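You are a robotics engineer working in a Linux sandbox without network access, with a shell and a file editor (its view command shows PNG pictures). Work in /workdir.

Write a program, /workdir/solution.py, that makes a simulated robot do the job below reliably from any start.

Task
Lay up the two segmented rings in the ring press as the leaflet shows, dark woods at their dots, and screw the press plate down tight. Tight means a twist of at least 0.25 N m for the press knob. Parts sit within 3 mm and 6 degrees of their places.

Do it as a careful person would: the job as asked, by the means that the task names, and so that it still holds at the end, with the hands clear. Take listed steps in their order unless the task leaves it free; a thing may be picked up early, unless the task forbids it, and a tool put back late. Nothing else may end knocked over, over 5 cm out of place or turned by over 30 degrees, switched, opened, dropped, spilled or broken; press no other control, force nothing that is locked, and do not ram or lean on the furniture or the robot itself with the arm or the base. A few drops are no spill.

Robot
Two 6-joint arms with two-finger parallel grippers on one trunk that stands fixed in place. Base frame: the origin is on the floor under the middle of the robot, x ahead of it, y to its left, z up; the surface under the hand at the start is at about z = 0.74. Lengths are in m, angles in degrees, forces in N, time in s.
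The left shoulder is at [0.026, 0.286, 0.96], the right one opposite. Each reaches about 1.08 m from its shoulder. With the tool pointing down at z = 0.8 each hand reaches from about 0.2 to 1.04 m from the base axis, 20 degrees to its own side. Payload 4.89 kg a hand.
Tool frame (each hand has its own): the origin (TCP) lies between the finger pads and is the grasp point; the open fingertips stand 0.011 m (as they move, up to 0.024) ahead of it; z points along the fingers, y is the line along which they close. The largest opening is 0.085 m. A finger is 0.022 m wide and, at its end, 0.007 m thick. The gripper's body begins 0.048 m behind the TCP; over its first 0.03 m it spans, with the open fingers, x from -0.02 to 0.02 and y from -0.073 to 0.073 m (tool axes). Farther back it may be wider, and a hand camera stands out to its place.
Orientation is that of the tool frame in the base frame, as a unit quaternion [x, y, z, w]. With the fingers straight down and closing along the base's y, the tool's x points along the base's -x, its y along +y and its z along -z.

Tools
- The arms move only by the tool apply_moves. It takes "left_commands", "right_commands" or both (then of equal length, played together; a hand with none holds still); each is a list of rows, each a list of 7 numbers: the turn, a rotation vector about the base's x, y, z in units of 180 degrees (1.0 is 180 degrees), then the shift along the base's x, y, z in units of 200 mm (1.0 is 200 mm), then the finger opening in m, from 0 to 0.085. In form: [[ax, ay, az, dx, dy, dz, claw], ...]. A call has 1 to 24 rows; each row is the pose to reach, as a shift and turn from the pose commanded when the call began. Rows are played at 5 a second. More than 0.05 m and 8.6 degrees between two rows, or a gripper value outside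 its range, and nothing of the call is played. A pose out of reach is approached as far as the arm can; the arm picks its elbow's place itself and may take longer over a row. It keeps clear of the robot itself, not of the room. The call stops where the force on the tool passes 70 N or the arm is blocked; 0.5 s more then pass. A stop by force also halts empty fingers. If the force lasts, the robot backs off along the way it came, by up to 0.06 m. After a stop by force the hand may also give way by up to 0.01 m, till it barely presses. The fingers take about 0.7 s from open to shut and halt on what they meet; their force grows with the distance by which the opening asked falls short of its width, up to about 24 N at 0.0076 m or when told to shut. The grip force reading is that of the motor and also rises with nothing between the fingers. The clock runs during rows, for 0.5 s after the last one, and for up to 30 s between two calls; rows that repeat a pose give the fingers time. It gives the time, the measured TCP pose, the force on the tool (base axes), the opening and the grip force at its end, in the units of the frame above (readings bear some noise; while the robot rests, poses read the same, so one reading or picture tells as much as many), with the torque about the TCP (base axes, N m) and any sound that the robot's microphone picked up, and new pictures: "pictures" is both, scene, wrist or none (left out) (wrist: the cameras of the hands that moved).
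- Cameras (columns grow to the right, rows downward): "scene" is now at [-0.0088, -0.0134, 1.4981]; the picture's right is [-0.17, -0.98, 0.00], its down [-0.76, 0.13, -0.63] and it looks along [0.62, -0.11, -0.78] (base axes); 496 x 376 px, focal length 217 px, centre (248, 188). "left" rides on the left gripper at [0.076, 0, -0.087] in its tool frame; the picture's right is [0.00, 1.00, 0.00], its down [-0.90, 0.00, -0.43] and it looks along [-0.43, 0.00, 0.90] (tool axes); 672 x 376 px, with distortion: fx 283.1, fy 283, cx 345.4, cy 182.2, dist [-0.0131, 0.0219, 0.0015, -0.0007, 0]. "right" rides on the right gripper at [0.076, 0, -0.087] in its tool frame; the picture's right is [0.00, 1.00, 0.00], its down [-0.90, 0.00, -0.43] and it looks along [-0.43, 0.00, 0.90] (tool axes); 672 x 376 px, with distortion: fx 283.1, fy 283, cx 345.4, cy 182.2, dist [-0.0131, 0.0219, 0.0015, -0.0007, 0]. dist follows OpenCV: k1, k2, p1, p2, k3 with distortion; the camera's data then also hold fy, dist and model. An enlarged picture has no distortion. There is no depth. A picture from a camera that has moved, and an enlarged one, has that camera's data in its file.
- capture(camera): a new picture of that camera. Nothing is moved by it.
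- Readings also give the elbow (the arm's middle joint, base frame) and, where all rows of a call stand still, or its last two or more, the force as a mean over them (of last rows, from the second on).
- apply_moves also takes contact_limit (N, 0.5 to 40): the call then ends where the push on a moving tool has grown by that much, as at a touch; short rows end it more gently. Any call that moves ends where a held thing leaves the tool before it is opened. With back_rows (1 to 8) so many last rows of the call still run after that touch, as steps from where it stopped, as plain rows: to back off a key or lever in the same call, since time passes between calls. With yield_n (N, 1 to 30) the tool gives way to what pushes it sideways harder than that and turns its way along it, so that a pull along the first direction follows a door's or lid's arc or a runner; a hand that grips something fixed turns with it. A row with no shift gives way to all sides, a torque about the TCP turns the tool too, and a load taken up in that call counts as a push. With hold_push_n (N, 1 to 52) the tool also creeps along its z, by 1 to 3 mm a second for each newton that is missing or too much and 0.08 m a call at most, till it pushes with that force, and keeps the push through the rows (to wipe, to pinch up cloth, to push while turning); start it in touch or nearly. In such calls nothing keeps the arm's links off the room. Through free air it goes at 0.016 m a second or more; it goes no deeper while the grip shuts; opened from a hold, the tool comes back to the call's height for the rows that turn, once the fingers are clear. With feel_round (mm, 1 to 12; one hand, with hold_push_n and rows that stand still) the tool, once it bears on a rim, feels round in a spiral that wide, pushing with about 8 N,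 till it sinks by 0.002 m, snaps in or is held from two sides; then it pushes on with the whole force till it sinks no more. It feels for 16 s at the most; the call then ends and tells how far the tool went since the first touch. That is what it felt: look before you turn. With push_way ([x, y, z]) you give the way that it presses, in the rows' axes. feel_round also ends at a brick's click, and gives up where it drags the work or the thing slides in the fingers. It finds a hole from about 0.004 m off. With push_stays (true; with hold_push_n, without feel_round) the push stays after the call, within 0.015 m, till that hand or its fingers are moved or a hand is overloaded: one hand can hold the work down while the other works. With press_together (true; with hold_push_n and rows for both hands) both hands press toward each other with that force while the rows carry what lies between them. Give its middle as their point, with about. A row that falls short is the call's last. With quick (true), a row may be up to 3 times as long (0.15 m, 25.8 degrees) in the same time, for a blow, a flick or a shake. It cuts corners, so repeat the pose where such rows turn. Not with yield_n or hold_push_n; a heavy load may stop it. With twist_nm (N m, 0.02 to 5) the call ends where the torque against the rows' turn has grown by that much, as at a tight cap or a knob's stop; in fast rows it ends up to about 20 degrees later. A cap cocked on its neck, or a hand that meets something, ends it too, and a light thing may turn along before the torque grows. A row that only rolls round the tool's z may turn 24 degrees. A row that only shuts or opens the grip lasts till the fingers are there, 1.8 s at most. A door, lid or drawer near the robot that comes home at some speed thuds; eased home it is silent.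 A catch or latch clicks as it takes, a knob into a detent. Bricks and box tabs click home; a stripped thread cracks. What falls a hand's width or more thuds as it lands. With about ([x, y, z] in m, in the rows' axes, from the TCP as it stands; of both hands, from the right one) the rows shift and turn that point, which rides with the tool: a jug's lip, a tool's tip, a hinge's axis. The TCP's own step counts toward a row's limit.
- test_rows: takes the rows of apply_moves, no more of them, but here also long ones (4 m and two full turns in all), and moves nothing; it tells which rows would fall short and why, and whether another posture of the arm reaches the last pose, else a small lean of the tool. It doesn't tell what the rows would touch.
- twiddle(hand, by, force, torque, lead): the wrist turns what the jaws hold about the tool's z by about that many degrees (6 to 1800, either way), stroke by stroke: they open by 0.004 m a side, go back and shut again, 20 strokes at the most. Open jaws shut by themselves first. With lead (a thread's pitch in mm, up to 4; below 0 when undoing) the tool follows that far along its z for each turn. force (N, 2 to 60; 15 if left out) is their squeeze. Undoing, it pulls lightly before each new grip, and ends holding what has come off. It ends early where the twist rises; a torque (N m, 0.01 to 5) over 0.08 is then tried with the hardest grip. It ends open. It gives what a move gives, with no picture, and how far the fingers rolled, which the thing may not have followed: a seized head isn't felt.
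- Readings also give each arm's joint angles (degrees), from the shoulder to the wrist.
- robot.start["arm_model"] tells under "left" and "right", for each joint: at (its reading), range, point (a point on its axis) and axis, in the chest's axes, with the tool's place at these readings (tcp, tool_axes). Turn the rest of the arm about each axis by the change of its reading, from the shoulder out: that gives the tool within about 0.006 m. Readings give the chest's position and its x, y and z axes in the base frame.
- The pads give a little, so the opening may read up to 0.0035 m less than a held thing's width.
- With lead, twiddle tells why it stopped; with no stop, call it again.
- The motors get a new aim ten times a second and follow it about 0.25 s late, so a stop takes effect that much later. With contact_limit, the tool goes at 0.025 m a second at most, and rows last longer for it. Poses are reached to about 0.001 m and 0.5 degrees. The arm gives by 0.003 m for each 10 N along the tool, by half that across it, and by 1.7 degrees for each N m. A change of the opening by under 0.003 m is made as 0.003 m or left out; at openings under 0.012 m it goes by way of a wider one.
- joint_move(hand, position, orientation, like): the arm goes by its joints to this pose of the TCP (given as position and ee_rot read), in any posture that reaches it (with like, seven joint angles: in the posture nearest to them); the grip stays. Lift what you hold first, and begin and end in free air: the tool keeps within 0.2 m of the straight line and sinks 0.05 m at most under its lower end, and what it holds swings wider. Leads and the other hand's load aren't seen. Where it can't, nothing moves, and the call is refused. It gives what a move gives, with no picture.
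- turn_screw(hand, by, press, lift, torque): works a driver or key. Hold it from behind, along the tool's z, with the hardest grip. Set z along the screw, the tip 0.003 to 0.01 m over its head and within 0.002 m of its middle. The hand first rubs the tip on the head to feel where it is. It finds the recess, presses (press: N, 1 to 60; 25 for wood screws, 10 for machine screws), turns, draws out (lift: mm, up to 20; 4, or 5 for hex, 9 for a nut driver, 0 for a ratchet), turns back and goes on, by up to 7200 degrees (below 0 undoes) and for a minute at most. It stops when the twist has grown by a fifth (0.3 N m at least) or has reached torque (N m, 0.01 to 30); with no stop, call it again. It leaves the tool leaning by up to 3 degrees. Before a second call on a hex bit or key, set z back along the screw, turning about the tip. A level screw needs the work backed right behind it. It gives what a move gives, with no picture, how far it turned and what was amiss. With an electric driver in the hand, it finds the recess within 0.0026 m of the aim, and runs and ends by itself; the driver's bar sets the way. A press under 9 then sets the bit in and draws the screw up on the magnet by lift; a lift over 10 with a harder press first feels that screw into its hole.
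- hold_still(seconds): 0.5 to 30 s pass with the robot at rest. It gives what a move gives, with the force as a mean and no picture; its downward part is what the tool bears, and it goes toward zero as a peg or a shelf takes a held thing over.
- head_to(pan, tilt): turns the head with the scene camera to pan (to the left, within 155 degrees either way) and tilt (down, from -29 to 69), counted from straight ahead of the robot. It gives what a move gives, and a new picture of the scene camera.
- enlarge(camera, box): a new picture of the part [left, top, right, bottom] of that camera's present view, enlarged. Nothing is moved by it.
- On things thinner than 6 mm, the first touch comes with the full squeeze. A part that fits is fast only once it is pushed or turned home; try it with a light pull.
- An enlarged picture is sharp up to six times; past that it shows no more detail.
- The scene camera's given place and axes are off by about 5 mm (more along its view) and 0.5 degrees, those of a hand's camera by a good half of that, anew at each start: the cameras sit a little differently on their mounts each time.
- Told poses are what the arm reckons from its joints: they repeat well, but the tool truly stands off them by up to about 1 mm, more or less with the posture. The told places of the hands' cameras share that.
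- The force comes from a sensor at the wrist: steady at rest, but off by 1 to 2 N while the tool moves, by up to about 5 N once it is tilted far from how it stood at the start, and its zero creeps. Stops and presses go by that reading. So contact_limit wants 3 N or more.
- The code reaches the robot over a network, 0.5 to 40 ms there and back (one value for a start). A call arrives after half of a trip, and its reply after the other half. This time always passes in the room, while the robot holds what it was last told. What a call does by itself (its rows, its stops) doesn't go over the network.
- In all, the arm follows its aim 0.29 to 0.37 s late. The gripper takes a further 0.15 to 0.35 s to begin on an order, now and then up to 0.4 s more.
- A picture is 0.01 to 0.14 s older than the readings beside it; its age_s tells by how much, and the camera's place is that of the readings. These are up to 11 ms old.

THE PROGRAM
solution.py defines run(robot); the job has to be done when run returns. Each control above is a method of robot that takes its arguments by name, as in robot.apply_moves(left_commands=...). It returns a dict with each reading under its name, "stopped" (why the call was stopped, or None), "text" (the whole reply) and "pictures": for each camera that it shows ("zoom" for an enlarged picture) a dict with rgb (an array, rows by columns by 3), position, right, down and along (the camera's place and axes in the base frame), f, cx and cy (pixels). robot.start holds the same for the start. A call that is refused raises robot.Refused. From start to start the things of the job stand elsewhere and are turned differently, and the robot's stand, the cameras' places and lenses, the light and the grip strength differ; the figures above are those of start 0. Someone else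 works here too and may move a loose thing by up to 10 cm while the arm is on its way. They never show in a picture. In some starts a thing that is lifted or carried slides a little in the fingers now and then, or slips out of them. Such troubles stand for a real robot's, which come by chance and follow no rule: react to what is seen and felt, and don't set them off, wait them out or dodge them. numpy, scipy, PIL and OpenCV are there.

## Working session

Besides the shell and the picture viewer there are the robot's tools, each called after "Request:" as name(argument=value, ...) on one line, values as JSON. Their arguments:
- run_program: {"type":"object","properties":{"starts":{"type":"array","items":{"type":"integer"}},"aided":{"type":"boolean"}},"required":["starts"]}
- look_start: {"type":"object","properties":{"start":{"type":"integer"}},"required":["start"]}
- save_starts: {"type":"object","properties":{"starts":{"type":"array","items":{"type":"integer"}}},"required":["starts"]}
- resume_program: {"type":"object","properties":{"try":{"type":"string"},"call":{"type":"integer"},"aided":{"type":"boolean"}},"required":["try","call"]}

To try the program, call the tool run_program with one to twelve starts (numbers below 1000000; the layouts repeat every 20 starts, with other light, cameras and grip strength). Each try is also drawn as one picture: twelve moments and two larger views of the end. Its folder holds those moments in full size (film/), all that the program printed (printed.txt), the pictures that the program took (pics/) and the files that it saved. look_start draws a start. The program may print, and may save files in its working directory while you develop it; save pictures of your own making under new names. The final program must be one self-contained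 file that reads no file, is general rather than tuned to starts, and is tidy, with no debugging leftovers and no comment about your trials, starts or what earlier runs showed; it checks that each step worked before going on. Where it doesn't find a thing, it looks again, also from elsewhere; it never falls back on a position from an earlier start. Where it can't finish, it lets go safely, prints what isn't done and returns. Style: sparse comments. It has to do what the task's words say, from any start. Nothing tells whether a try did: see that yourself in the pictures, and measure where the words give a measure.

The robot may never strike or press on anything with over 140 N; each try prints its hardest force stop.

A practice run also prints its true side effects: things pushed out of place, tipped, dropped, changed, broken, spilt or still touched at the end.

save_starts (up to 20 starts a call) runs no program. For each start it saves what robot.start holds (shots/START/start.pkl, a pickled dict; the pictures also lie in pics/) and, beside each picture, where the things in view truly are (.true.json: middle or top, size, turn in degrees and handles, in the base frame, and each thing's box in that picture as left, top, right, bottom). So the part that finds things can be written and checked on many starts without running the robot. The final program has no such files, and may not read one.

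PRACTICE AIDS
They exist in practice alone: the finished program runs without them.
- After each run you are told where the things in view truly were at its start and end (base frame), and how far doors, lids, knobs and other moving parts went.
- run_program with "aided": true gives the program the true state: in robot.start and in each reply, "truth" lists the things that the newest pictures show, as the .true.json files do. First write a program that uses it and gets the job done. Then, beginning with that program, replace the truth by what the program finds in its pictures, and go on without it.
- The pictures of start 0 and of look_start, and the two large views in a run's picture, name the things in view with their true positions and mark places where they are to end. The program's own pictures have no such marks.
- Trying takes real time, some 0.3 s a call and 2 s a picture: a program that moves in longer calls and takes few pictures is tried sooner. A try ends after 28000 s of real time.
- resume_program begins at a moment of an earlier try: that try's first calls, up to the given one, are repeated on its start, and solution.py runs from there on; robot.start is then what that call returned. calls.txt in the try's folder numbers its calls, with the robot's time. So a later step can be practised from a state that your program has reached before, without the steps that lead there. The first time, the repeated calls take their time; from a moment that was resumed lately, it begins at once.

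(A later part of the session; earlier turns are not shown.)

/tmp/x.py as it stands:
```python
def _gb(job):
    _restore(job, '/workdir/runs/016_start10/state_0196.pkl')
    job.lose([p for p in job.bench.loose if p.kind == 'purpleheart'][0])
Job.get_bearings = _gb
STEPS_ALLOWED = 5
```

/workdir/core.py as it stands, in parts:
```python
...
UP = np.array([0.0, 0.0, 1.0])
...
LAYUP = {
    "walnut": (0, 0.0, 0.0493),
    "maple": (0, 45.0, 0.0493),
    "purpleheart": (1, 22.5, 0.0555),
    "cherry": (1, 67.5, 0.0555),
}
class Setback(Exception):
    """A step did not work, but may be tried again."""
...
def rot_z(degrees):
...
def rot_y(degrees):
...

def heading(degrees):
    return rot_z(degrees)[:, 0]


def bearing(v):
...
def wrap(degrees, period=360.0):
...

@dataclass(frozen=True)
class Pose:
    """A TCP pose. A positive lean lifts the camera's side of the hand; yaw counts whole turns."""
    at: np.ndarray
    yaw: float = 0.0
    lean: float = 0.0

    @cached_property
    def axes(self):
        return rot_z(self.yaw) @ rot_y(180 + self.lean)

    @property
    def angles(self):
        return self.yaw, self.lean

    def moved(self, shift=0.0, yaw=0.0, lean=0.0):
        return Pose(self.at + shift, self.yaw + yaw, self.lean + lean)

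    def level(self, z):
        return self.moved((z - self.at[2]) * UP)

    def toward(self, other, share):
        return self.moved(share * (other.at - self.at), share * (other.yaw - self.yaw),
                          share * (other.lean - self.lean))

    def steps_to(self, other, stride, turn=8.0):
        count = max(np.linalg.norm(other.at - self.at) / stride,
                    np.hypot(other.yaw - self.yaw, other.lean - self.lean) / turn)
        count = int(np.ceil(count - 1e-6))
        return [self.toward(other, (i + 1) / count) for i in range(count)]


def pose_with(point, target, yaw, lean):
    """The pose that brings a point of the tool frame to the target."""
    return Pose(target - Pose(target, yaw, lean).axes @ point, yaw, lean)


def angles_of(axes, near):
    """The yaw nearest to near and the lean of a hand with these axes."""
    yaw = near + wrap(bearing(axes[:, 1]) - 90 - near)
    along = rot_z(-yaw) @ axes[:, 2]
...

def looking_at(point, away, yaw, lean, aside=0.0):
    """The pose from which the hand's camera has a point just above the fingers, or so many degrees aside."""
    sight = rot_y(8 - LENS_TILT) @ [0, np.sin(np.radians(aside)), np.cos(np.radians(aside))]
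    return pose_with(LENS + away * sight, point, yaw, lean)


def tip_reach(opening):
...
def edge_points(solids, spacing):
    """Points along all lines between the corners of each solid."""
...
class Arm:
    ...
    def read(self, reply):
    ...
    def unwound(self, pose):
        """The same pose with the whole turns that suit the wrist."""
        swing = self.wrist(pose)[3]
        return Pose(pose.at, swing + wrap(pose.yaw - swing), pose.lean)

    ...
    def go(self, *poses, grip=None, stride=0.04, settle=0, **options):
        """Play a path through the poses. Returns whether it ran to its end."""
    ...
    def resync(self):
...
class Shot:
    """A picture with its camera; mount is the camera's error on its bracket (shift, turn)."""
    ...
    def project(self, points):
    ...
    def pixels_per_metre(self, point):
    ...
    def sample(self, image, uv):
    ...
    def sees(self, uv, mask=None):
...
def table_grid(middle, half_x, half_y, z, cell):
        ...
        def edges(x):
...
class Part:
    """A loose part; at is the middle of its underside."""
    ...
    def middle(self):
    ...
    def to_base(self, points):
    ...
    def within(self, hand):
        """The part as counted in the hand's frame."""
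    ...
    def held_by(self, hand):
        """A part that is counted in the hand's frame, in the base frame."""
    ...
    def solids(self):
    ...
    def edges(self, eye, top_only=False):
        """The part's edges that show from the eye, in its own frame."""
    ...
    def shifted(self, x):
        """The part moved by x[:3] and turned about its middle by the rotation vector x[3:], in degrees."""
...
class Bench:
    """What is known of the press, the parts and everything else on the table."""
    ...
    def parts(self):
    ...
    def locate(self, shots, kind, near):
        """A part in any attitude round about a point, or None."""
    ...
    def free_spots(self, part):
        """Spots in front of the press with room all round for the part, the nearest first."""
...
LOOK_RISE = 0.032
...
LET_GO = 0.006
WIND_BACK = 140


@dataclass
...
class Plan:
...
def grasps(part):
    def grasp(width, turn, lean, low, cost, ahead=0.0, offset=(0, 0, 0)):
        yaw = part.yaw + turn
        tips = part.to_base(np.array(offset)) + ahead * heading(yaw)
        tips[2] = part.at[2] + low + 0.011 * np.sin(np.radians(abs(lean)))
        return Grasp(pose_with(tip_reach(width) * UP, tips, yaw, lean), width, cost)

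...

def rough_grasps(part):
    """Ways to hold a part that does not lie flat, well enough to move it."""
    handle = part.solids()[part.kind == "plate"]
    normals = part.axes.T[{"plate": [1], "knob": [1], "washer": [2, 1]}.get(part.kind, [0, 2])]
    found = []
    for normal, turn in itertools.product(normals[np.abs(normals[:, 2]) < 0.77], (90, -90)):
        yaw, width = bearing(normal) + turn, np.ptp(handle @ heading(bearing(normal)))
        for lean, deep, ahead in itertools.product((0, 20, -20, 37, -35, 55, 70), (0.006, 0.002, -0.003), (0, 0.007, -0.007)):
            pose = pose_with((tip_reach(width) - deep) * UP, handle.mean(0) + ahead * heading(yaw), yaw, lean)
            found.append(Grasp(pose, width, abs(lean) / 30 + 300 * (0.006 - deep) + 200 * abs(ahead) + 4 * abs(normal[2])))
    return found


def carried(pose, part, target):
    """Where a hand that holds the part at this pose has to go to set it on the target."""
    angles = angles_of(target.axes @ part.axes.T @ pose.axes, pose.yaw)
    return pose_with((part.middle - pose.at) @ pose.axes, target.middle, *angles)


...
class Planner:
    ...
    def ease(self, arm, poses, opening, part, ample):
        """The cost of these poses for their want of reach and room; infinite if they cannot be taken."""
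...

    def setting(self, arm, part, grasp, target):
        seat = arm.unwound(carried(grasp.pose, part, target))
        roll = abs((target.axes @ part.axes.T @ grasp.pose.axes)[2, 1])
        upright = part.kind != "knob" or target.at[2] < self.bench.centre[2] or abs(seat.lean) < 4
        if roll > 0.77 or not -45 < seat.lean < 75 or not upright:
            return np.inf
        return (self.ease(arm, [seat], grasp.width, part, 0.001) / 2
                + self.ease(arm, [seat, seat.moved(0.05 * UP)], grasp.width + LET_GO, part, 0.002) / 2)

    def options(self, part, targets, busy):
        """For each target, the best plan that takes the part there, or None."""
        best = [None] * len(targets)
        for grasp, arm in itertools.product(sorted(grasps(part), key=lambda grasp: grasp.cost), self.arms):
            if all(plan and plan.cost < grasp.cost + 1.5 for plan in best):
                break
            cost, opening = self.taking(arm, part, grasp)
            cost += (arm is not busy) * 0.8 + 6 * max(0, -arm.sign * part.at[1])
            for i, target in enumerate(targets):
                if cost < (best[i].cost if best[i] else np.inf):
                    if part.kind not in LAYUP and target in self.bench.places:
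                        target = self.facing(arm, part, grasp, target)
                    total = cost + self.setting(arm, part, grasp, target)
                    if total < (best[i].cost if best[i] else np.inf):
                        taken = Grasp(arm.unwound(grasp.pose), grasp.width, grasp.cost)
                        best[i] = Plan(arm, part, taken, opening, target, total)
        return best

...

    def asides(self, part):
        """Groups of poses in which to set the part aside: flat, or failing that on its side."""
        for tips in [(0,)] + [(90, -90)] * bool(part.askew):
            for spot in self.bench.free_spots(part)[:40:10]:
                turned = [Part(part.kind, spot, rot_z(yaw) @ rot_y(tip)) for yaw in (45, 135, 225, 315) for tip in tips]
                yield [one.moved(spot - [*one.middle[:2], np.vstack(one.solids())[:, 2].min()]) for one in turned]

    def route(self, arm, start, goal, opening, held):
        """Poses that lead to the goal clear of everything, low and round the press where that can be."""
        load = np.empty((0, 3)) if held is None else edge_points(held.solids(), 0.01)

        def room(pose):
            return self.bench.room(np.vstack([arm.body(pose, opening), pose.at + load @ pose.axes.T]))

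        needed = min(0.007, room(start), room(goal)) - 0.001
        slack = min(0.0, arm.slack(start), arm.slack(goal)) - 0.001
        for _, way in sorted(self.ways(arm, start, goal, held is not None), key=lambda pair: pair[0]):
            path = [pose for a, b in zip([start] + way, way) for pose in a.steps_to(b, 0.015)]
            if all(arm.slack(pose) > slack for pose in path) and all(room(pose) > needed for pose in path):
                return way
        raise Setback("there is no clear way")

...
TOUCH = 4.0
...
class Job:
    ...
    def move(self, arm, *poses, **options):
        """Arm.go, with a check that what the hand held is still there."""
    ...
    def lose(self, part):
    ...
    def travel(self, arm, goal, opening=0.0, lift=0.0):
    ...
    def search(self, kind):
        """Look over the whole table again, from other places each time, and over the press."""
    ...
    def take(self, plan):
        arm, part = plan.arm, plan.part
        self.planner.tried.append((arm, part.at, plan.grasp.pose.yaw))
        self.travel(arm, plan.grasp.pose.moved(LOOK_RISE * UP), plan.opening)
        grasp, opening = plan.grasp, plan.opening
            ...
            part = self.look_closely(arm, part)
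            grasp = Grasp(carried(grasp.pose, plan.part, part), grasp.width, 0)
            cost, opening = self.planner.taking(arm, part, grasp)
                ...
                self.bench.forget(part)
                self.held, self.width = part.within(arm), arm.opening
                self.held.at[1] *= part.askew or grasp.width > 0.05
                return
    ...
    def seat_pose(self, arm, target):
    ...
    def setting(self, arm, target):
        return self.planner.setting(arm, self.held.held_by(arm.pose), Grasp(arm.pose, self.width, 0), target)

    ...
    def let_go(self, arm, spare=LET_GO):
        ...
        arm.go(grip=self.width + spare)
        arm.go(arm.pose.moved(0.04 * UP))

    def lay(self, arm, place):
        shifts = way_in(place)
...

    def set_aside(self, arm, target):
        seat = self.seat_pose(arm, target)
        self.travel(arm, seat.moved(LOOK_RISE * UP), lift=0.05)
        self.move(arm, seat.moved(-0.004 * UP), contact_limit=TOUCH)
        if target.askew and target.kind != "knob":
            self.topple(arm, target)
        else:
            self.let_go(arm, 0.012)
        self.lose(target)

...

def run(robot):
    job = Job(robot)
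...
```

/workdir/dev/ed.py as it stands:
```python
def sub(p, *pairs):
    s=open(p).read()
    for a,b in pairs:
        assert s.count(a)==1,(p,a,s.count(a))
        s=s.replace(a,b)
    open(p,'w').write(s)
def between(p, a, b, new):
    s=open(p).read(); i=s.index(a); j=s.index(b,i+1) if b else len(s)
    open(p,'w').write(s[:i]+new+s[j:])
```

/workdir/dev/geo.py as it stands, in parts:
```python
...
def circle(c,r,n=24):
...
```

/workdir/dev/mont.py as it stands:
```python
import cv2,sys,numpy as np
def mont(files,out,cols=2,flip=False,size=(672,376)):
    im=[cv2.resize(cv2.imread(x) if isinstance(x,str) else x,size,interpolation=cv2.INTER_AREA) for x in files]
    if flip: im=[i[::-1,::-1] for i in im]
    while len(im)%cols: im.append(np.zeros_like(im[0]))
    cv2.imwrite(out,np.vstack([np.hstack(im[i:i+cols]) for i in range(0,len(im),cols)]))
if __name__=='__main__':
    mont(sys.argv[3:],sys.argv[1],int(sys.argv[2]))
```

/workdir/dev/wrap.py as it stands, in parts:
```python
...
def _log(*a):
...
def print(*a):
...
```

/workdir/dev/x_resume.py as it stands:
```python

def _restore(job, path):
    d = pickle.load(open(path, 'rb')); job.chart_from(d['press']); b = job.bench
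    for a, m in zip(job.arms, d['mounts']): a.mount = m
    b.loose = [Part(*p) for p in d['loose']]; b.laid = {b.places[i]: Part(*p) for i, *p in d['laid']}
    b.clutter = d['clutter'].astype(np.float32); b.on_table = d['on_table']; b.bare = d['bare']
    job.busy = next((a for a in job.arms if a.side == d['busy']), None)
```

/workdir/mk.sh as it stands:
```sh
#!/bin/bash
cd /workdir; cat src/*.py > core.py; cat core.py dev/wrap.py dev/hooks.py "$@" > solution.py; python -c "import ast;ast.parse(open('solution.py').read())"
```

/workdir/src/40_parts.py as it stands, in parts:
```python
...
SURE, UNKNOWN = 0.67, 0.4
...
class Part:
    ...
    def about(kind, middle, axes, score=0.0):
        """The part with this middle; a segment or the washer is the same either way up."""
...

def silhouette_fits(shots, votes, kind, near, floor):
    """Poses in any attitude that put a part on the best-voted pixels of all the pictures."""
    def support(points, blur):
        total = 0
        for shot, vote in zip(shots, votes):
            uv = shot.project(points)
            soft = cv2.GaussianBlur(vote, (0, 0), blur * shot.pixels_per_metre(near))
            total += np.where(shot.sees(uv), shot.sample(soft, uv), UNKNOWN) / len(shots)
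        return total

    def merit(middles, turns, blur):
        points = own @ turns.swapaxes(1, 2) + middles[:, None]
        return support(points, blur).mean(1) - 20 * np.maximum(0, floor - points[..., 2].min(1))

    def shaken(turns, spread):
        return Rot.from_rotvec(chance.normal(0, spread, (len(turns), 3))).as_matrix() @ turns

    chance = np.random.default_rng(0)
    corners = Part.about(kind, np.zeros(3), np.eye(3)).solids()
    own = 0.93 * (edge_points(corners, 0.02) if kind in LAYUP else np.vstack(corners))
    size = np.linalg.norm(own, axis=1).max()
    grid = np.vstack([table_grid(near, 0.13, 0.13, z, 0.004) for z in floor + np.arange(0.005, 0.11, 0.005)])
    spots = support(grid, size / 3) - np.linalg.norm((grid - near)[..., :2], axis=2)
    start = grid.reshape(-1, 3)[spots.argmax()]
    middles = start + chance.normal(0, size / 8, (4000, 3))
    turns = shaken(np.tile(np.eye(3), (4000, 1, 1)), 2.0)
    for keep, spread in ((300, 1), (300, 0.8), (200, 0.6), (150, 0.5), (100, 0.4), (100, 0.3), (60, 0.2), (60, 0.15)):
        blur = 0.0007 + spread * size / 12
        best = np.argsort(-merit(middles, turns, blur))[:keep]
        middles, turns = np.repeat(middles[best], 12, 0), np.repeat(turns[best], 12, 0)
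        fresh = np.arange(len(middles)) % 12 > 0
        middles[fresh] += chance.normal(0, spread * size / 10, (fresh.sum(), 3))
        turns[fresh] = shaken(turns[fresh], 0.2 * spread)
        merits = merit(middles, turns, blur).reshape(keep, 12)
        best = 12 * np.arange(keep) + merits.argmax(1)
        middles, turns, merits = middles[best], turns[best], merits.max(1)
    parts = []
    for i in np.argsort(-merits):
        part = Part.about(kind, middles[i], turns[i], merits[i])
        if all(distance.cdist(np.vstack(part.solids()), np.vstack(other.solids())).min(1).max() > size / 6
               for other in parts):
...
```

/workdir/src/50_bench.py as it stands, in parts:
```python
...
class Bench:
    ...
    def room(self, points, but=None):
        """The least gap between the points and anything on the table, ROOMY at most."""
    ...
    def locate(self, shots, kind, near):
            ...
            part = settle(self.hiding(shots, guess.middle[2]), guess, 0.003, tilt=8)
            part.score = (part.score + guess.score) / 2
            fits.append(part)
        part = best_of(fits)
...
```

```bash
cd /workdir && python - <<'E'
import sys; sys.path.insert(0,'dev')
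from ed import *
sub('src/10_head.py',('''def heading(''','''def rot_x(degrees):
    c, s = np.cos(np.radians(degrees)), np.sin(np.radians(degrees))
    return np.array([[1, 0, 0], [0, c, -s], [0, s, c]])


def heading('''))
P='src/20_arm.py'
between(P,"@dataclass(frozen=True)","def looking_at",'''@dataclass(frozen=True)
class Pose:
    """A TCP pose. A positive lean lifts the camera's side of the hand; yaw counts whole turns."""
    at: np.ndarray
    yaw: float = 0.0
    lean: float = 0.0
    roll: float = 0.0

    @cached_property
    def axes(self):
        return rot_z(self.yaw) @ rot_y(180 + self.lean) @ rot_x(self.roll)

    @property
    def angles(self):
        return np.array([self.yaw, self.lean, self.roll])

    def moved(self, shift=0.0, yaw=0.0):
        return Pose(self.at + shift, self.yaw + yaw, self.lean, self.roll)

    def level(self, z):
        return self.moved((z - self.at[2]) * UP)

    def backed(self, by):
        """The pose as far up as it gets without a move across the pads."""
        up = UP - self.axes[2, 1] * self.axes[:, 1]
        return self.moved(by * up / np.linalg.norm(up))

    def toward(self, other, share):
        return Pose(self.at + share * (other.at - self.at), *(self.angles + share * (other.angles - self.angles)))

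    def steps_to(self, other, stride):
        yaw, lean, roll = np.abs(other.angles - self.angles)
        count = max(np.linalg.norm(other.at - self.at) / stride, np.hypot(yaw + roll, lean) / 8)
        count = int(np.ceil(count - 1e-6))
        return [self.toward(other, (i + 1) / count) for i in range(count)]


def pose_with(point, target, *angles):
    """The pose that brings a point of the tool frame to the target."""
    return Pose(target - Pose(target, *angles).axes @ point, *angles)


def angles_of(axes, near):
    """The yaw nearest to near, the lean and the roll of a hand with these axes."""
    yaw = near + wrap(bearing(-axes[:, 0]) - near)
    lean = np.degrees(np.arcsin(np.clip(axes[2, 0], -1, 1)))
    return yaw, lean, bearing((axes[:, 1] @ Pose(UP, yaw, lean).axes)[1:])


''')
sub(P,("        return Pose(pose.at, swing + wrap(pose.yaw - swing), pose.lean)","        return pose.moved(yaw=swing + wrap(pose.yaw - swing) - pose.yaw)"))
P='src/60_plan.py'
between(P,"@dataclass\nclass Grasp","@dataclass\nclass Plan",'''@dataclass
class Grasp:
    """A way to hold a part: width is what lies between the pads, part is how it lies once they are shut."""
    pose: Pose
    width: float
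    part: Part
    cost: float = 0.0


''')
sub(P,("tips, yaw, lean), width, cost)","tips, yaw, lean), width, part, cost)"),
("taken = Grasp(arm.unwound(grasp.pose), grasp.width, grasp.cost)","taken = Grasp(arm.unwound(grasp.pose), grasp.width, grasp.part)"),
("WIND_BACK = 140\n","WIND_BACK = 140\nPAST_TIPPING = 38\n"))
between(P,"def rough_grasps","def carried",'''def rough_grasps(part):
    """Ways to hold a part that does not lie flat, well enough to move it."""
    handle = part.solids()[part.kind == "plate"]
    normals = part.axes.T[{"plate": [1], "knob": [1], "washer": [2, 1]}.get(part.kind, [0, 2])]
    found = []
    for normal, turn in itertools.product(normals[np.abs(normals[:, 2]) < 0.77], (90, -90)):
        yaw, width = bearing(normal) + turn, np.ptp(handle @ heading(bearing(normal)))
        squared = part.shifted(np.append([0, 0, 0], np.degrees(np.arcsin(normal[2])) * heading(bearing(normal) + 90)))
        for lean, deep, ahead in itertools.product((0, 20, -20, 37, -35, 55, 70), (0.006, 0.001, -0.005), (0, 0.007, -0.007)):
            pose = pose_with((tip_reach(width) - deep) * UP, handle.mean(0) + ahead * heading(yaw), yaw, lean)
            cost = abs(lean) / 30 + 300 * (0.006 - deep) + 200 * abs(ahead) + 4 * abs(normal[2])
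            found.append(Grasp(pose, width, squared, cost))
    return found


''')
between(P,"    def setting(","    def options(",'''    def setting(self, arm, part, grasp, target):
        """The cost of setting the part on the target with this grasp."""
        seat = arm.unwound(carried(grasp.pose, grasp.part, target))
        upright = part.kind != "knob" or target.at[2] < self.bench.centre[2] or abs(seat.lean) < 4
        if abs(seat.roll) > 55 or not -45 < seat.lean < 75 or not upright:
            return np.inf
        return (self.ease(arm, [seat], grasp.width, part, 0.001) / 2 + abs(seat.roll) / 20
                + self.ease(arm, [seat, seat.backed(0.05)], grasp.width + LET_GO, part, 0.002) / 2)

''')
between(P,"    def asides(","    def route(",'''    def asides(self, part):
        """Groups of poses in which to set the part aside: flat, or else tipped so far that it falls the right way."""
        tipped = (90, -90) if part.kind == "knob" else (PAST_TIPPING, -PAST_TIPPING, 180 - PAST_TIPPING, PAST_TIPPING - 180)
        for tips in [(0,), tipped][:1 + bool(part.askew)]:
            for spot in self.bench.free_spots(part)[:40:10]:
                turned = [Part(part.kind, spot, rot_z(yaw) @ rot_y(tip)) for yaw in (45, 135, 225, 315) for tip in tips]
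                yield [one.moved(spot - [*one.middle[:2], np.vstack(one.solids())[:, 2].min()]) for one in turned]

''')
P='src/70_job.py'
between(P,"    def set_aside(","def run(",'''    def set_aside(self, arm, target):
        seat = self.seat_pose(arm, target)
        self.travel(arm, seat.moved(LOOK_RISE * UP), lift=0.05)
        self.move(arm, seat.moved(-0.004 * UP), contact_limit=TOUCH)
        self.let_go(arm)
        self.lose(target)


''')
sub(P,("        arm.go(arm.pose.moved(0.04 * UP))\n\n    def lay","        arm.go(arm.pose.backed(0.04))\n\n    def lay"),
("grasp = Grasp(carried(grasp.pose, plan.part, part), grasp.width, 0)","grasp = Grasp(carried(grasp.pose, plan.part, part), grasp.width, part)"),
("self.held, self.width = part.within(arm), arm.opening","self.held, self.width = grasp.part.within(arm), arm.opening"),
("        return self.planner.setting(arm, self.held.held_by(arm.pose), Grasp(arm.pose, self.width, 0), target)",
"        part = self.held.held_by(arm.pose)\n        return self.planner.setting(arm, part, Grasp(arm.pose, self.width, part), target)"))
E
./mk.sh dev/x_resume.py /tmp/x.py; python - <<'E'
import sys; sys.path.insert(0,'/workdir')
import core as S, numpy as np
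for a in [(30,20,10),(200,-30,-50),(-100,70,40)]:
    print(np.round(S.angles_of(S.Pose(S.UP,*a).axes,a[0]+40),3))
E
python dev/t_plan.py 0 3 12
```

```text
[30. 20. 10.]
[200. -30. -50.]
[-100.   70.   40.]
0 16 wL1 wR1 wR1^| wR1 mR1 mR1^| mR1 mL1 pR1 pL1 pR1 pR1 cL1 cL0 cR1 cR2 pL1 3
3 16 wR1 wR0 wR0 wL3 mL1 mL1 mL1^ mR1 pR0 pR0| pL1 pL1 cL1^ cR1 cR1 cL2 pL2 5
12 16 wR1 wR1 wL1 wL1^| mL1 mL1 mL1 mR1 pR0 pR0 pL1 pL2 cL0 cL0 cR1 cL2 pL0 3
```

Request:
resume_program(try="016_start10", call=196, aided=true)

```text
start 10: the program ran to its end; ended at 365 s after 34 calls; force stops 0; side effects: none; picture: runs/018_start10/film.png
truly, at the start (base frame, m): walnut segment middle [0.412, 0.054, 0.75], turned -119.0 degrees; walnut segment middle [0.618, -0.228, 0.75], turned 157.0 degrees; walnut segment middle [0.573, 0.314, 0.75], turned -11.0 degrees; walnut segment middle [0.437, -0.185, 0.75], turned 175.0 degrees; maple segment middle [0.473, 0.151, 0.75], turned 112.0 degrees; maple segment middle [0.667, 0.367, 0.75], turned -113.0 degrees; maple segment middle [0.448, -0.099, 0.75], turned -3.0 degrees; maple segment middle [0.455, 0.304, 0.75], turned 62.0 degrees; purpleheart segment middle [0.613, 0.212, 0.75], turned 175.0 degrees; purpleheart segment middle [0.614, -0.113, 0.75], turned 1.0 degrees; purpleheart segment middle [0.522, -0.136, 0.75], turned -159.0 degrees; purpleheart segment middle [0.699, -0.245, 0.75], turned -170.0 degrees; cherry segment middle [0.539, 0.188, 0.75], turned -179.0 degrees; cherry segment middle [0.775, -0.096, 0.75], turned 6.0 degrees; cherry segment middle [0.667, 0.195, 0.75], turned 175.0 degrees; cherry segment middle [0.675, 0.287, 0.75], turned -15.0 degrees
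truly, at the end (base frame, m): walnut segment middle [0.669, 0.045, 0.768], turned 0.0 degrees; walnut segment middle [0.62, -0.005, 0.768], turned -90.0 degrees; walnut segment middle [0.571, 0.045, 0.768], turned 180.0 degrees; walnut segment middle [0.62, 0.094, 0.768], turned 90.0 degrees; maple segment middle [0.586, 0.08, 0.768], turned 135.0 degrees; maple segment middle [0.655, 0.08, 0.768], turned 45.0 degrees; maple segment middle [0.586, 0.01, 0.768], turned -135.0 degrees; maple segment middle [0.655, 0.01, 0.768], turned -45.0 degrees; purpleheart segment middle [0.583, 0.162, 0.75], turned 90.0 degrees; purpleheart segment middle [0.671, 0.066, 0.788], turned 22.0 degrees; purpleheart segment middle [0.642, -0.007, 0.788], turned -68.0 degrees; purpleheart segment middle [0.569, 0.023, 0.788], turned -157.0 degrees; cherry segment middle [0.43, 0.005, 0.75], turned 135.0 degrees; cherry segment middle [0.775, -0.096, 0.75], turned 6.0 degrees; cherry segment middle [0.667, 0.195, 0.75], turned 175.0 degrees; cherry segment middle [0.675, 0.287, 0.75], turned -15.0 degrees
Not finished: too many steps had to be repeated. Left to do: 1 purpleheart, 4 cherry, 1 plate, 1 washer, 1 knob.
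```

```bash
cd /workdir && grep -v '  \. ' runs/018_start10/log.txt | cut -c1-230; python dev/mont.py /tmp/a.png 2 runs/018_start10/ov_*
```

```text
[6 317s] RETRIEVED purpleheart purpleheart [592.6 171.2 752.4] yaw 79.5 tilt 89.5 s 0.86 true-est [ 0.5 -1.   0.5] -9.5 ttilt 90 ; loose che0.90 che0.92 che0.86 che0.84 kno0.92 pla0.87 pur0.86 was0.83
[6 317s] TAKE left purpleheart [592.6 171.2 752.4] yaw 79.5 tilt 89.5 s 0.86 cost 6.0 lean 0 yaw -11 open 0.034 -> purpleheart [426.    0.7 747.3] yaw 45.0 tilt 38.0 s 0.00
[12 333s] PRINT Trying again: a purpleheart slipped out
[18 338s] RETRIEVED purpleheart purpleheart [582.7 162.8 739.3] yaw 89.6 tilt 0.0 s 0.93 true-est [ 0.3 -0.8  0.7] 0.4 ttilt 0 ; loose che0.90 che0.92 che0.90 che0.90 kno0.92 pla0.86 pur0.74 was0.83
[18 338s] TAKE left cherry [538.8 188.4 739.3] yaw -179.5 tilt 0.0 s 0.90 cost 0.9 lean 30 yaw 91 open 0.040 -> cherry [430.4   5.1 739.3] yaw 135.0 tilt 0.0 s 0.00
[25 354s] let go
[33 361s] RETRIEVED cherry cherry [435.1  -1.2 751.8] yaw 142.8 tilt 80.6 s 0.63 true-est [ 1.8 -0.8 -3.4] -7.8 ttilt 0 ; loose che0.90 che0.90 che0.63 che0.88 kno0.76 pla0.86 pur0.87 was0.83
[33 361s] PRINT Not finished: too many steps had to be repeated. Left to do: 1 purpleheart, 4 cherry, 1 plate, 1 washer, 1 knob.
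[34 365s] END cpu 11.711586509
```

View /tmp/a.png

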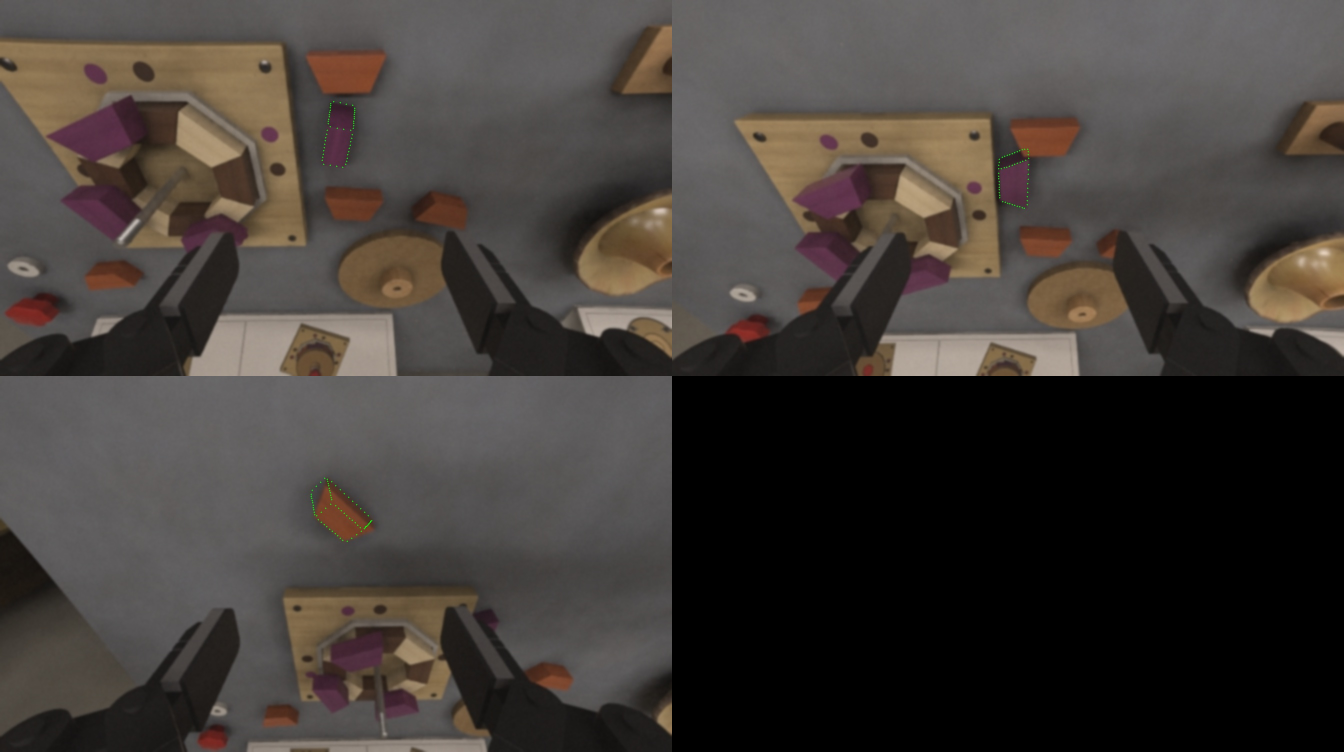

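```bash
cd /workdir && sed -n '5,13p' runs/018_start10/log.txt | cut -c1-260; cat > dev/t_loc.py <<'E'
import sys; sys.path[:0]=['/workdir','/workdir/dev']
import core as S, pickle, numpy as np, time, cv2, os
np.set_printoptions(precision=1,suppress=True,linewidth=170)
def load(f):
    d=pickle.load(open(f,'rb')); b=S.Bench(d['press'])
    b.loose=[S.Part(*p) for p in d['loose']]; b.laid={b.places[i]:S.Part(*p) for i,*p in d['laid']}
    shots=[]
    for s in d['shots']:
        o=S.Shot.__new__(S.Shot); o.__dict__=dict(s); o.rgb=o.rgb.astype(np.float32); shots.append(o)
    T=d['truth']; T=T['things'] if isinstance(T,dict) else T
    c=[t for t in T if d['kind'] in t['name'] and 'spacer' not in t['name'] and all(np.linalg.norm(p.middle-t['centre'])>0.012 for p in b.parts() if p.kind==d['kind'])]
    t=min(c,key=lambda t:np.linalg.norm(np.array(t['centre'])-d['near'])) if c else None
    return b,shots,d['kind'],d['near'],t
def one(f):
    b,shots,kind,near,t=load(f); t0=time.process_time(); r=b.locate(shots,kind,near); dt=time.process_time()-t0
    tt=t and (t['tilt'] if kind in('knob','plate') else min(t['tilt'],180-t['tilt']))
    ok=(r is None)==(t is None) and (r is None or (np.linalg.norm(r.middle-t['centre'])<0.004 and abs(r.tilt-tt)<8))
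    ims=[]
    for s in shots:
        c=s.project(np.array(t['centre']) if t else near); im=np.clip(s.rgb[:,:,::-1],0,255).astype(np.uint8); im=cv2.resize(im,None,fx=2,fy=2)
        if r:
            for u in s.project(r.to_base(r.edges(s.at)[:,0])): cv2.circle(im,tuple((u*2+.5).round().astype(int).tolist()),1,(0,255,0),-1)
        ims.append(cv2.getRectSubPix(im,(260,260),tuple((2*c).tolist())))
    while len(ims)<3: ims.append(0*ims[0])
    return ok,f"{'ok ' if ok else 'BAD'} {f[5:]} {kind} z {t and t['centre'][2]} tilt {tt} | "+(f"err {(r.middle-t['centre'])*1000 if t else '?'} tilt {r.tilt:.0f} s {r.score:.2f}" if r else 'None')+f' {dt:.1f}s',np.hstack(ims)
if __name__=='__main__':
    from multiprocessing import Pool
    cv2.setNumThreads(0)
    R=Pool(os.cpu_count()).map(one,sys.argv[1:]); bad=[r[2] for r in R if not r[0]][:10]
    for r in R:
        if not r[0] or len(R)<12 or os.environ.get('V'): print(r[1])
    print(sum(r[0] for r in R),'of',len(R))
    if bad:
        if len(bad)%2: bad.append(0*bad[0])
        cv2.imwrite('/tmp/a.png',np.vstack([np.hstack(bad[i:i+2]) for i in range(0,len(bad),2)]))
E
nproc; export OMP_NUM_THREADS=1; python dev/t_loc.py runs/01[78]*/locate*.pkl; python - <<'E'
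import sys; sys.path[:0]=['/workdir','/workdir/dev']
from t_loc import *
b,shots,kind,near,t=load('runs/018_start10/locate_0033.pkl')
o=S.silhouette_fits
def f(shots,votes,*a):
    r=o(shots,votes,*a)
    for p in r: print(p.middle*1000,round(p.tilt),round(p.yaw),round(p.score,3))
    cv2.imwrite('/tmp/b.png',np.hstack([np.vstack([np.clip(s.rgb[:,:,::-1],0,255),np.dstack([v*255]*3)]) for s,v in zip(shots,votes)]))
    return r
S.silhouette_fits=f; b.locate(shots,kind,near); print(t)
E
```

```text
[6 317s] TAKE left purpleheart [592.6 171.2 752.4] yaw 79.5 tilt 89.5 s 0.86 cost 6.0 lean 0 yaw -11 open 0.034 -> purpleheart [426.    0.7 747.3] yaw 45.0 tilt 38.0 s 0.00
[7 325s]   . apply_moves {'left_commands': 5} [0.595  0.1805 0.8136] F [ 0.   0.  -0.3] T 0.0 o 0.0348 | None | 
[8 327s]   . apply_moves {'left_commands': 1} [0.5948 0.1808 0.8138] F [-0.4  0.1 -0.2] T -0.01 o 0.0348 | None | 
[9 328s]   . apply_moves {'left_commands': 1, 'contact_limit': 5.0} [0.5936 0.1813 0.7815] F [-0.2  0.2  0.1] T 0.0 o 0.0348 | None | 
[10 330s]   . apply_moves {'left_commands': 1} [0.5935 0.1813 0.7814] F [-0.1  0.3  0.2] T 0.0 o 0.02 | None | 
[11 331s]   . apply_moves {'left_commands': 15} [0.5389 0.1586 0.8203] F [ 0.1 -0.8 -0.2] T 0.02 o 0.0 | stopped in row 5 (left hand): the held thing left the tool; the commanded pose is now the measured one | stopped in row 5 (left hand): the held thing left 
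[12 333s]   . apply_moves {'left_commands': 2} [0.5385 0.1589 0.8702] F [ 0.3 -0.7 -0.7] T -0.02 o 0.02 | None | 
[12 333s] PRINT Trying again: a purpleheart slipped out
[13 334s]   . apply_moves {'left_commands': 6} [0.5863 0.0503 0.8652] F [-0.3  0.2  0.1] T 0.01 o 0.0851 | None | 
2
ok  017_start10/locate_0006.pkl purpleheart z 0.753 tilt 90 | err [-0.4  0.9 -0.5] tilt 89 s 0.90 0.8s
ok  017_start10/locate_0021.pkl purpleheart z 0.753 tilt 90 | err [-0.5  0.6 -0.7] tilt 89 s 0.92 0.8s
ok  017_start10/locate_0036.pkl purpleheart z 0.753 tilt 90 | err [-0.4  0.6 -0.7] tilt 89 s 0.92 0.7s
ok  018_start10/locate_0006.pkl purpleheart z 0.753 tilt 90 | err [-0.5  1.  -0.5] tilt 89 s 0.86 0.7s
ok  018_start10/locate_0018.pkl purpleheart z 0.75 tilt 0 | err [-0.3  0.8 -0.7] tilt 0 s 0.92 0.7s
BAD 018_start10/locate_0033.pkl cherry z 0.75 tilt 0 | err [-4.   4.1 17.8] tilt 73 s 0.64 0.7s
5 of 6
[425.    6.8 760.6] 74 53 0.87
[426.5   8.2 761.2] 75 46 0.861
[426.6   6.3 761.8] 69 64 0.848
[425.8   6.8 759.6] 85 39 0.846
[426.1   8.3 761.1] 74 -143 0.846
[427.8   8.4 760.5] 82 46 0.845
[429.2   5.  752. ] 90 -163 0.837
[426.5   5.8 753.9] 77 -39 0.837
[427.5   9.2 760.8] 72 61 0.834
[429.4   8.7 760.8] 69 -140 0.832
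{'name': 'cherry segment', 'centre': [0.43, 0.005, 0.75], 'size': [0.026, 0.056, 0.02], 'yaw': 135.0, 'tilt': 0, 'foot_top_z': [0.74, 0.76]}[ WARN:0@0.756] global loadsave.cpp:1063 imwrite_ Unsupported depth image for selected encoder is fallbacked to CV_8U.
```

View /tmp/b.png

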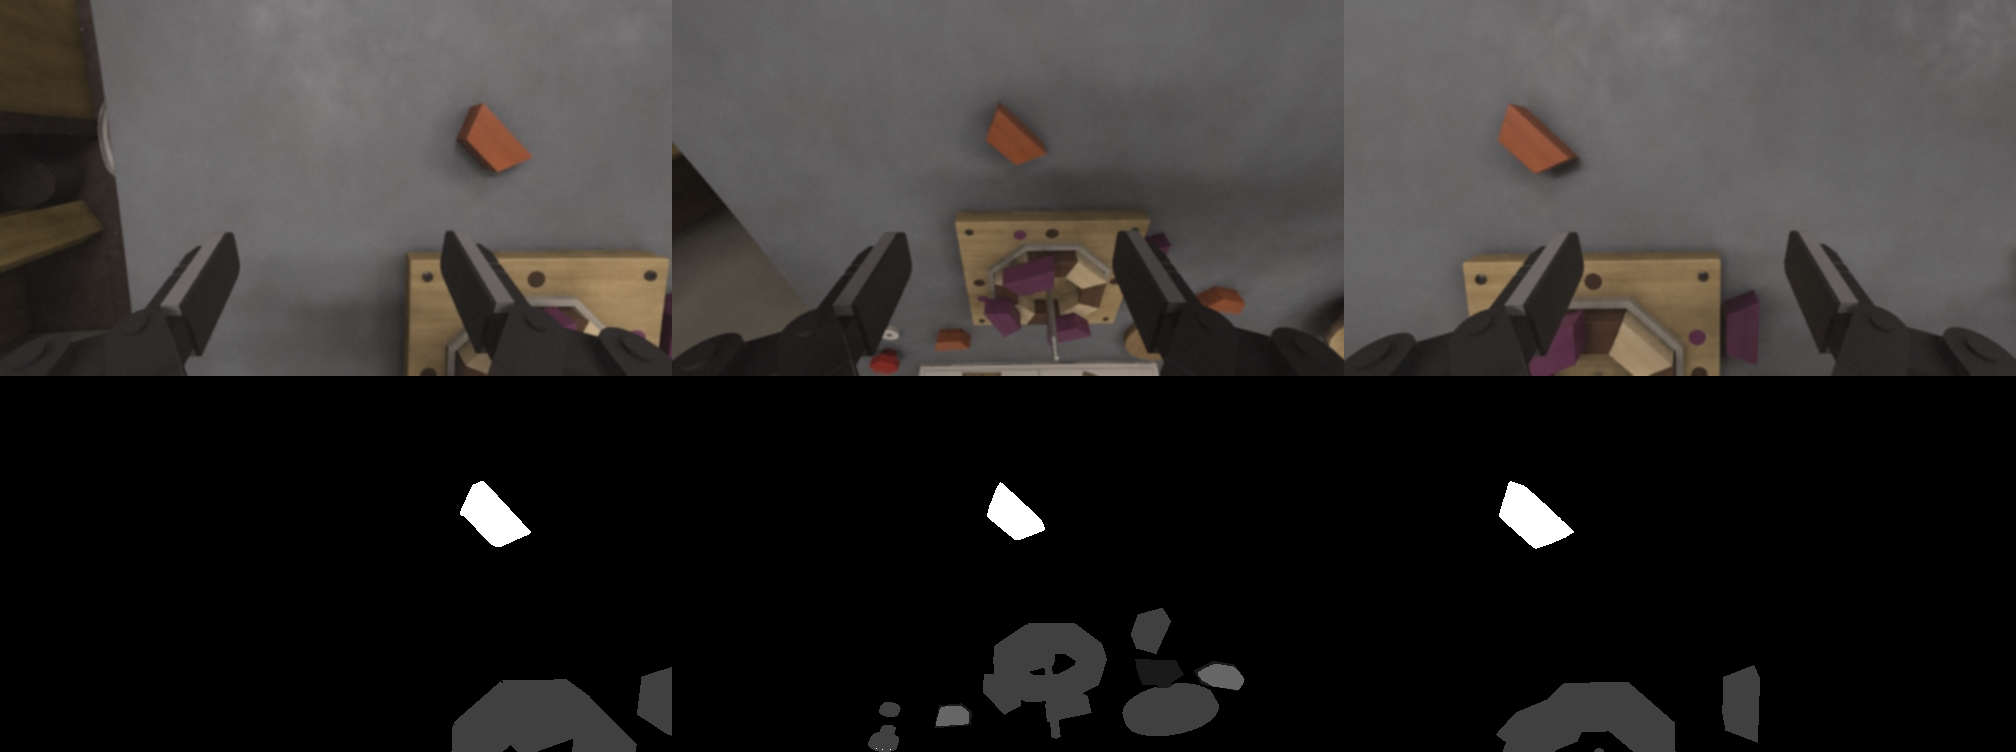

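```bash
cd /workdir && python - <<'E'
import sys; sys.path.insert(0,'dev')
from ed import *
between('src/40_parts.py','def silhouette_fits',None,'''def silhouette_fits(shots, votes, kind, near, floor):
    """Poses in any attitude that put a part on the best-voted pixels of all the pictures, by a random search."""
    def support(points, blur):
        total = 0
        for shot, vote in zip(shots, votes):
            uv = shot.project(points)
            soft = cv2.GaussianBlur(vote, (0, 0), blur * shot.pixels_per_metre(near))
            total += np.where(shot.sees(uv), shot.sample(soft, uv), UNKNOWN) / len(shots)
        return total

    chance = np.random.default_rng(0)
    corners = Part.about(kind, np.zeros(3), np.eye(3)).solids()
    own = 0.95 * (edge_points(corners, 0.02) if kind in LAYUP else np.vstack(corners))
    size = np.linalg.norm(own, axis=1).max()
    grid = np.vstack([table_grid(near, 0.13, 0.13, z, 0.004) for z in floor + np.arange(0.005, 0.11, 0.005)])
    spots = support(grid, size / 3) - np.linalg.norm((grid - near)[..., :2], axis=2)

    # A third of the seekers start level. Each one keeps the best of its tries, and the poorer ones drop out.
    tilts = chance.normal(0, 2, (1200, 3)) * (np.arange(1200) % 3 > 0)[:, None]
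    turns = (Rot.from_rotvec(tilts) * Rot.from_rotvec(chance.uniform(0, 2 * np.pi, (1200, 1)) * UP)).as_matrix()
    middles = np.tile(grid.reshape(-1, 3)[spots.argmax()], (1200, 1))
    for spread in np.geomspace(1, 0.1, 12):
        count = 12 * len(turns)
        noise = chance.normal(0, spread, (count, 6)) * (np.arange(count) % 12 > 0)[:, None]
        turns = Rot.from_rotvec(0.15 * noise[:, 3:]).as_matrix() @ np.repeat(turns, 12, 0)
        middles = np.repeat(middles, 12, 0) + size / 8 * noise[:, :3] * [1, 1, 2]
        points = own @ turns.swapaxes(1, 2)
        middles[:, 2] = np.maximum(middles[:, 2], floor - points[..., 2].min(1))
        merits = support(points + middles[:, None], 0.0005 + spread * size / 15).mean(1)
        best = np.arange(0, count, 12) + merits.reshape(-1, 12).argmax(1)
        best = best[np.argsort(-merits[best])[:int(0.75 * len(best))]]
        middles, turns, merits = middles[best], turns[best], merits[best]
    parts = []
    for pose in zip(middles, turns, merits):
        part = Part.about(kind, *pose)
        if all(distance.cdist(np.vstack(part.solids()), np.vstack(other.solids())).min(1).max() > size / 6
               for other in parts):
            parts.append(part)
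    return parts[:10]
''')
sub('src/50_bench.py',("            part.score = (part.score + guess.score) / 2\n","            gap = self.room(edge_points(part.solids(), 0.005))\n            part.score = (part.score + guess.score) / 2 - 25 * max(0, abs(gap) - 0.003)\n"))
E
cat > dev/x_drop.py <<'E'

_rng = [None]; _move = Job.move; _last = [0]
STEPS_ALLOWED = 200
def _move2(job, arm, *poses, **options):
    if _rng[0] is None: _rng[0] = np.random.default_rng(int(abs(job.bench.centre[0]) * 1e6) % 100000)
    r = _rng[0]
    if job.held and 'grip' in options:
        if _last[0] <= 0 and r.random() < _P.get(job.held.kind, _P['seg']):
            _last[0] = 1
            path = [p for a, b in zip((arm.pose,) + poses, poses) for p in a.steps_to(b, 0.04)]
            k = int(r.integers(1, min(len(path), _KMAX) + 1)); path = (path + path[-1:] * 4)[:k + 3][:20]
            rows = [[*Rot.from_matrix(p.axes @ arm.aim_axes.T).as_rotvec() / np.pi, *(p.at - arm.aim_at) / 0.2, 0.0 if i < k - 1 else min(0.085, job.width + 0.02)] for i, p in enumerate(path)]
            _log('INJECT', job.held.kind, k, 'of', len(path))
            arm.read(job.robot.apply_moves(**{arm.side + '_commands': np.array(rows).tolist()})); arm.resync(); arm.opening = 0.0
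            arm.go(grip=0.06); job.lose(job.held.held_by(arm)); arm.go(arm.pose.moved(0.05 * UP))
            raise Setback('injected drop')
        _last[0] -= 1
    return _move(job, arm, *poses, **options)
Job.move = _move2
_P = dict(seg=0.6, plate=1, washer=1, knob=1); _KMAX = 7
E
./mk.sh dev/x_drop.py; OMP_NUM_THREADS=1 python dev/t_loc.py runs/01[78]*/locate*.pkl
```

```text
ok  017_start10/locate_0006.pkl purpleheart z 0.753 tilt 90 | err [-0.4  0.8 -0.5] tilt 89 s 0.89 1.0s
ok  017_start10/locate_0021.pkl purpleheart z 0.753 tilt 90 | err [-0.5  0.6 -0.7] tilt 89 s 0.92 1.0s
ok  017_start10/locate_0036.pkl purpleheart z 0.753 tilt 90 | err [-0.4  0.6 -0.7] tilt 89 s 0.91 1.0s
ok  018_start10/locate_0006.pkl purpleheart z 0.753 tilt 90 | err [-0.5  1.  -0.5] tilt 89 s 0.86 1.0s
ok  018_start10/locate_0018.pkl purpleheart z 0.75 tilt 0 | err [-0.3  0.8 -0.7] tilt 0 s 0.93 0.9s
BAD 018_start10/locate_0033.pkl cherry z 0.75 tilt 0 | err [-5.   4.1 11. ] tilt 80 s 0.59 0.9s
5 of 6
```

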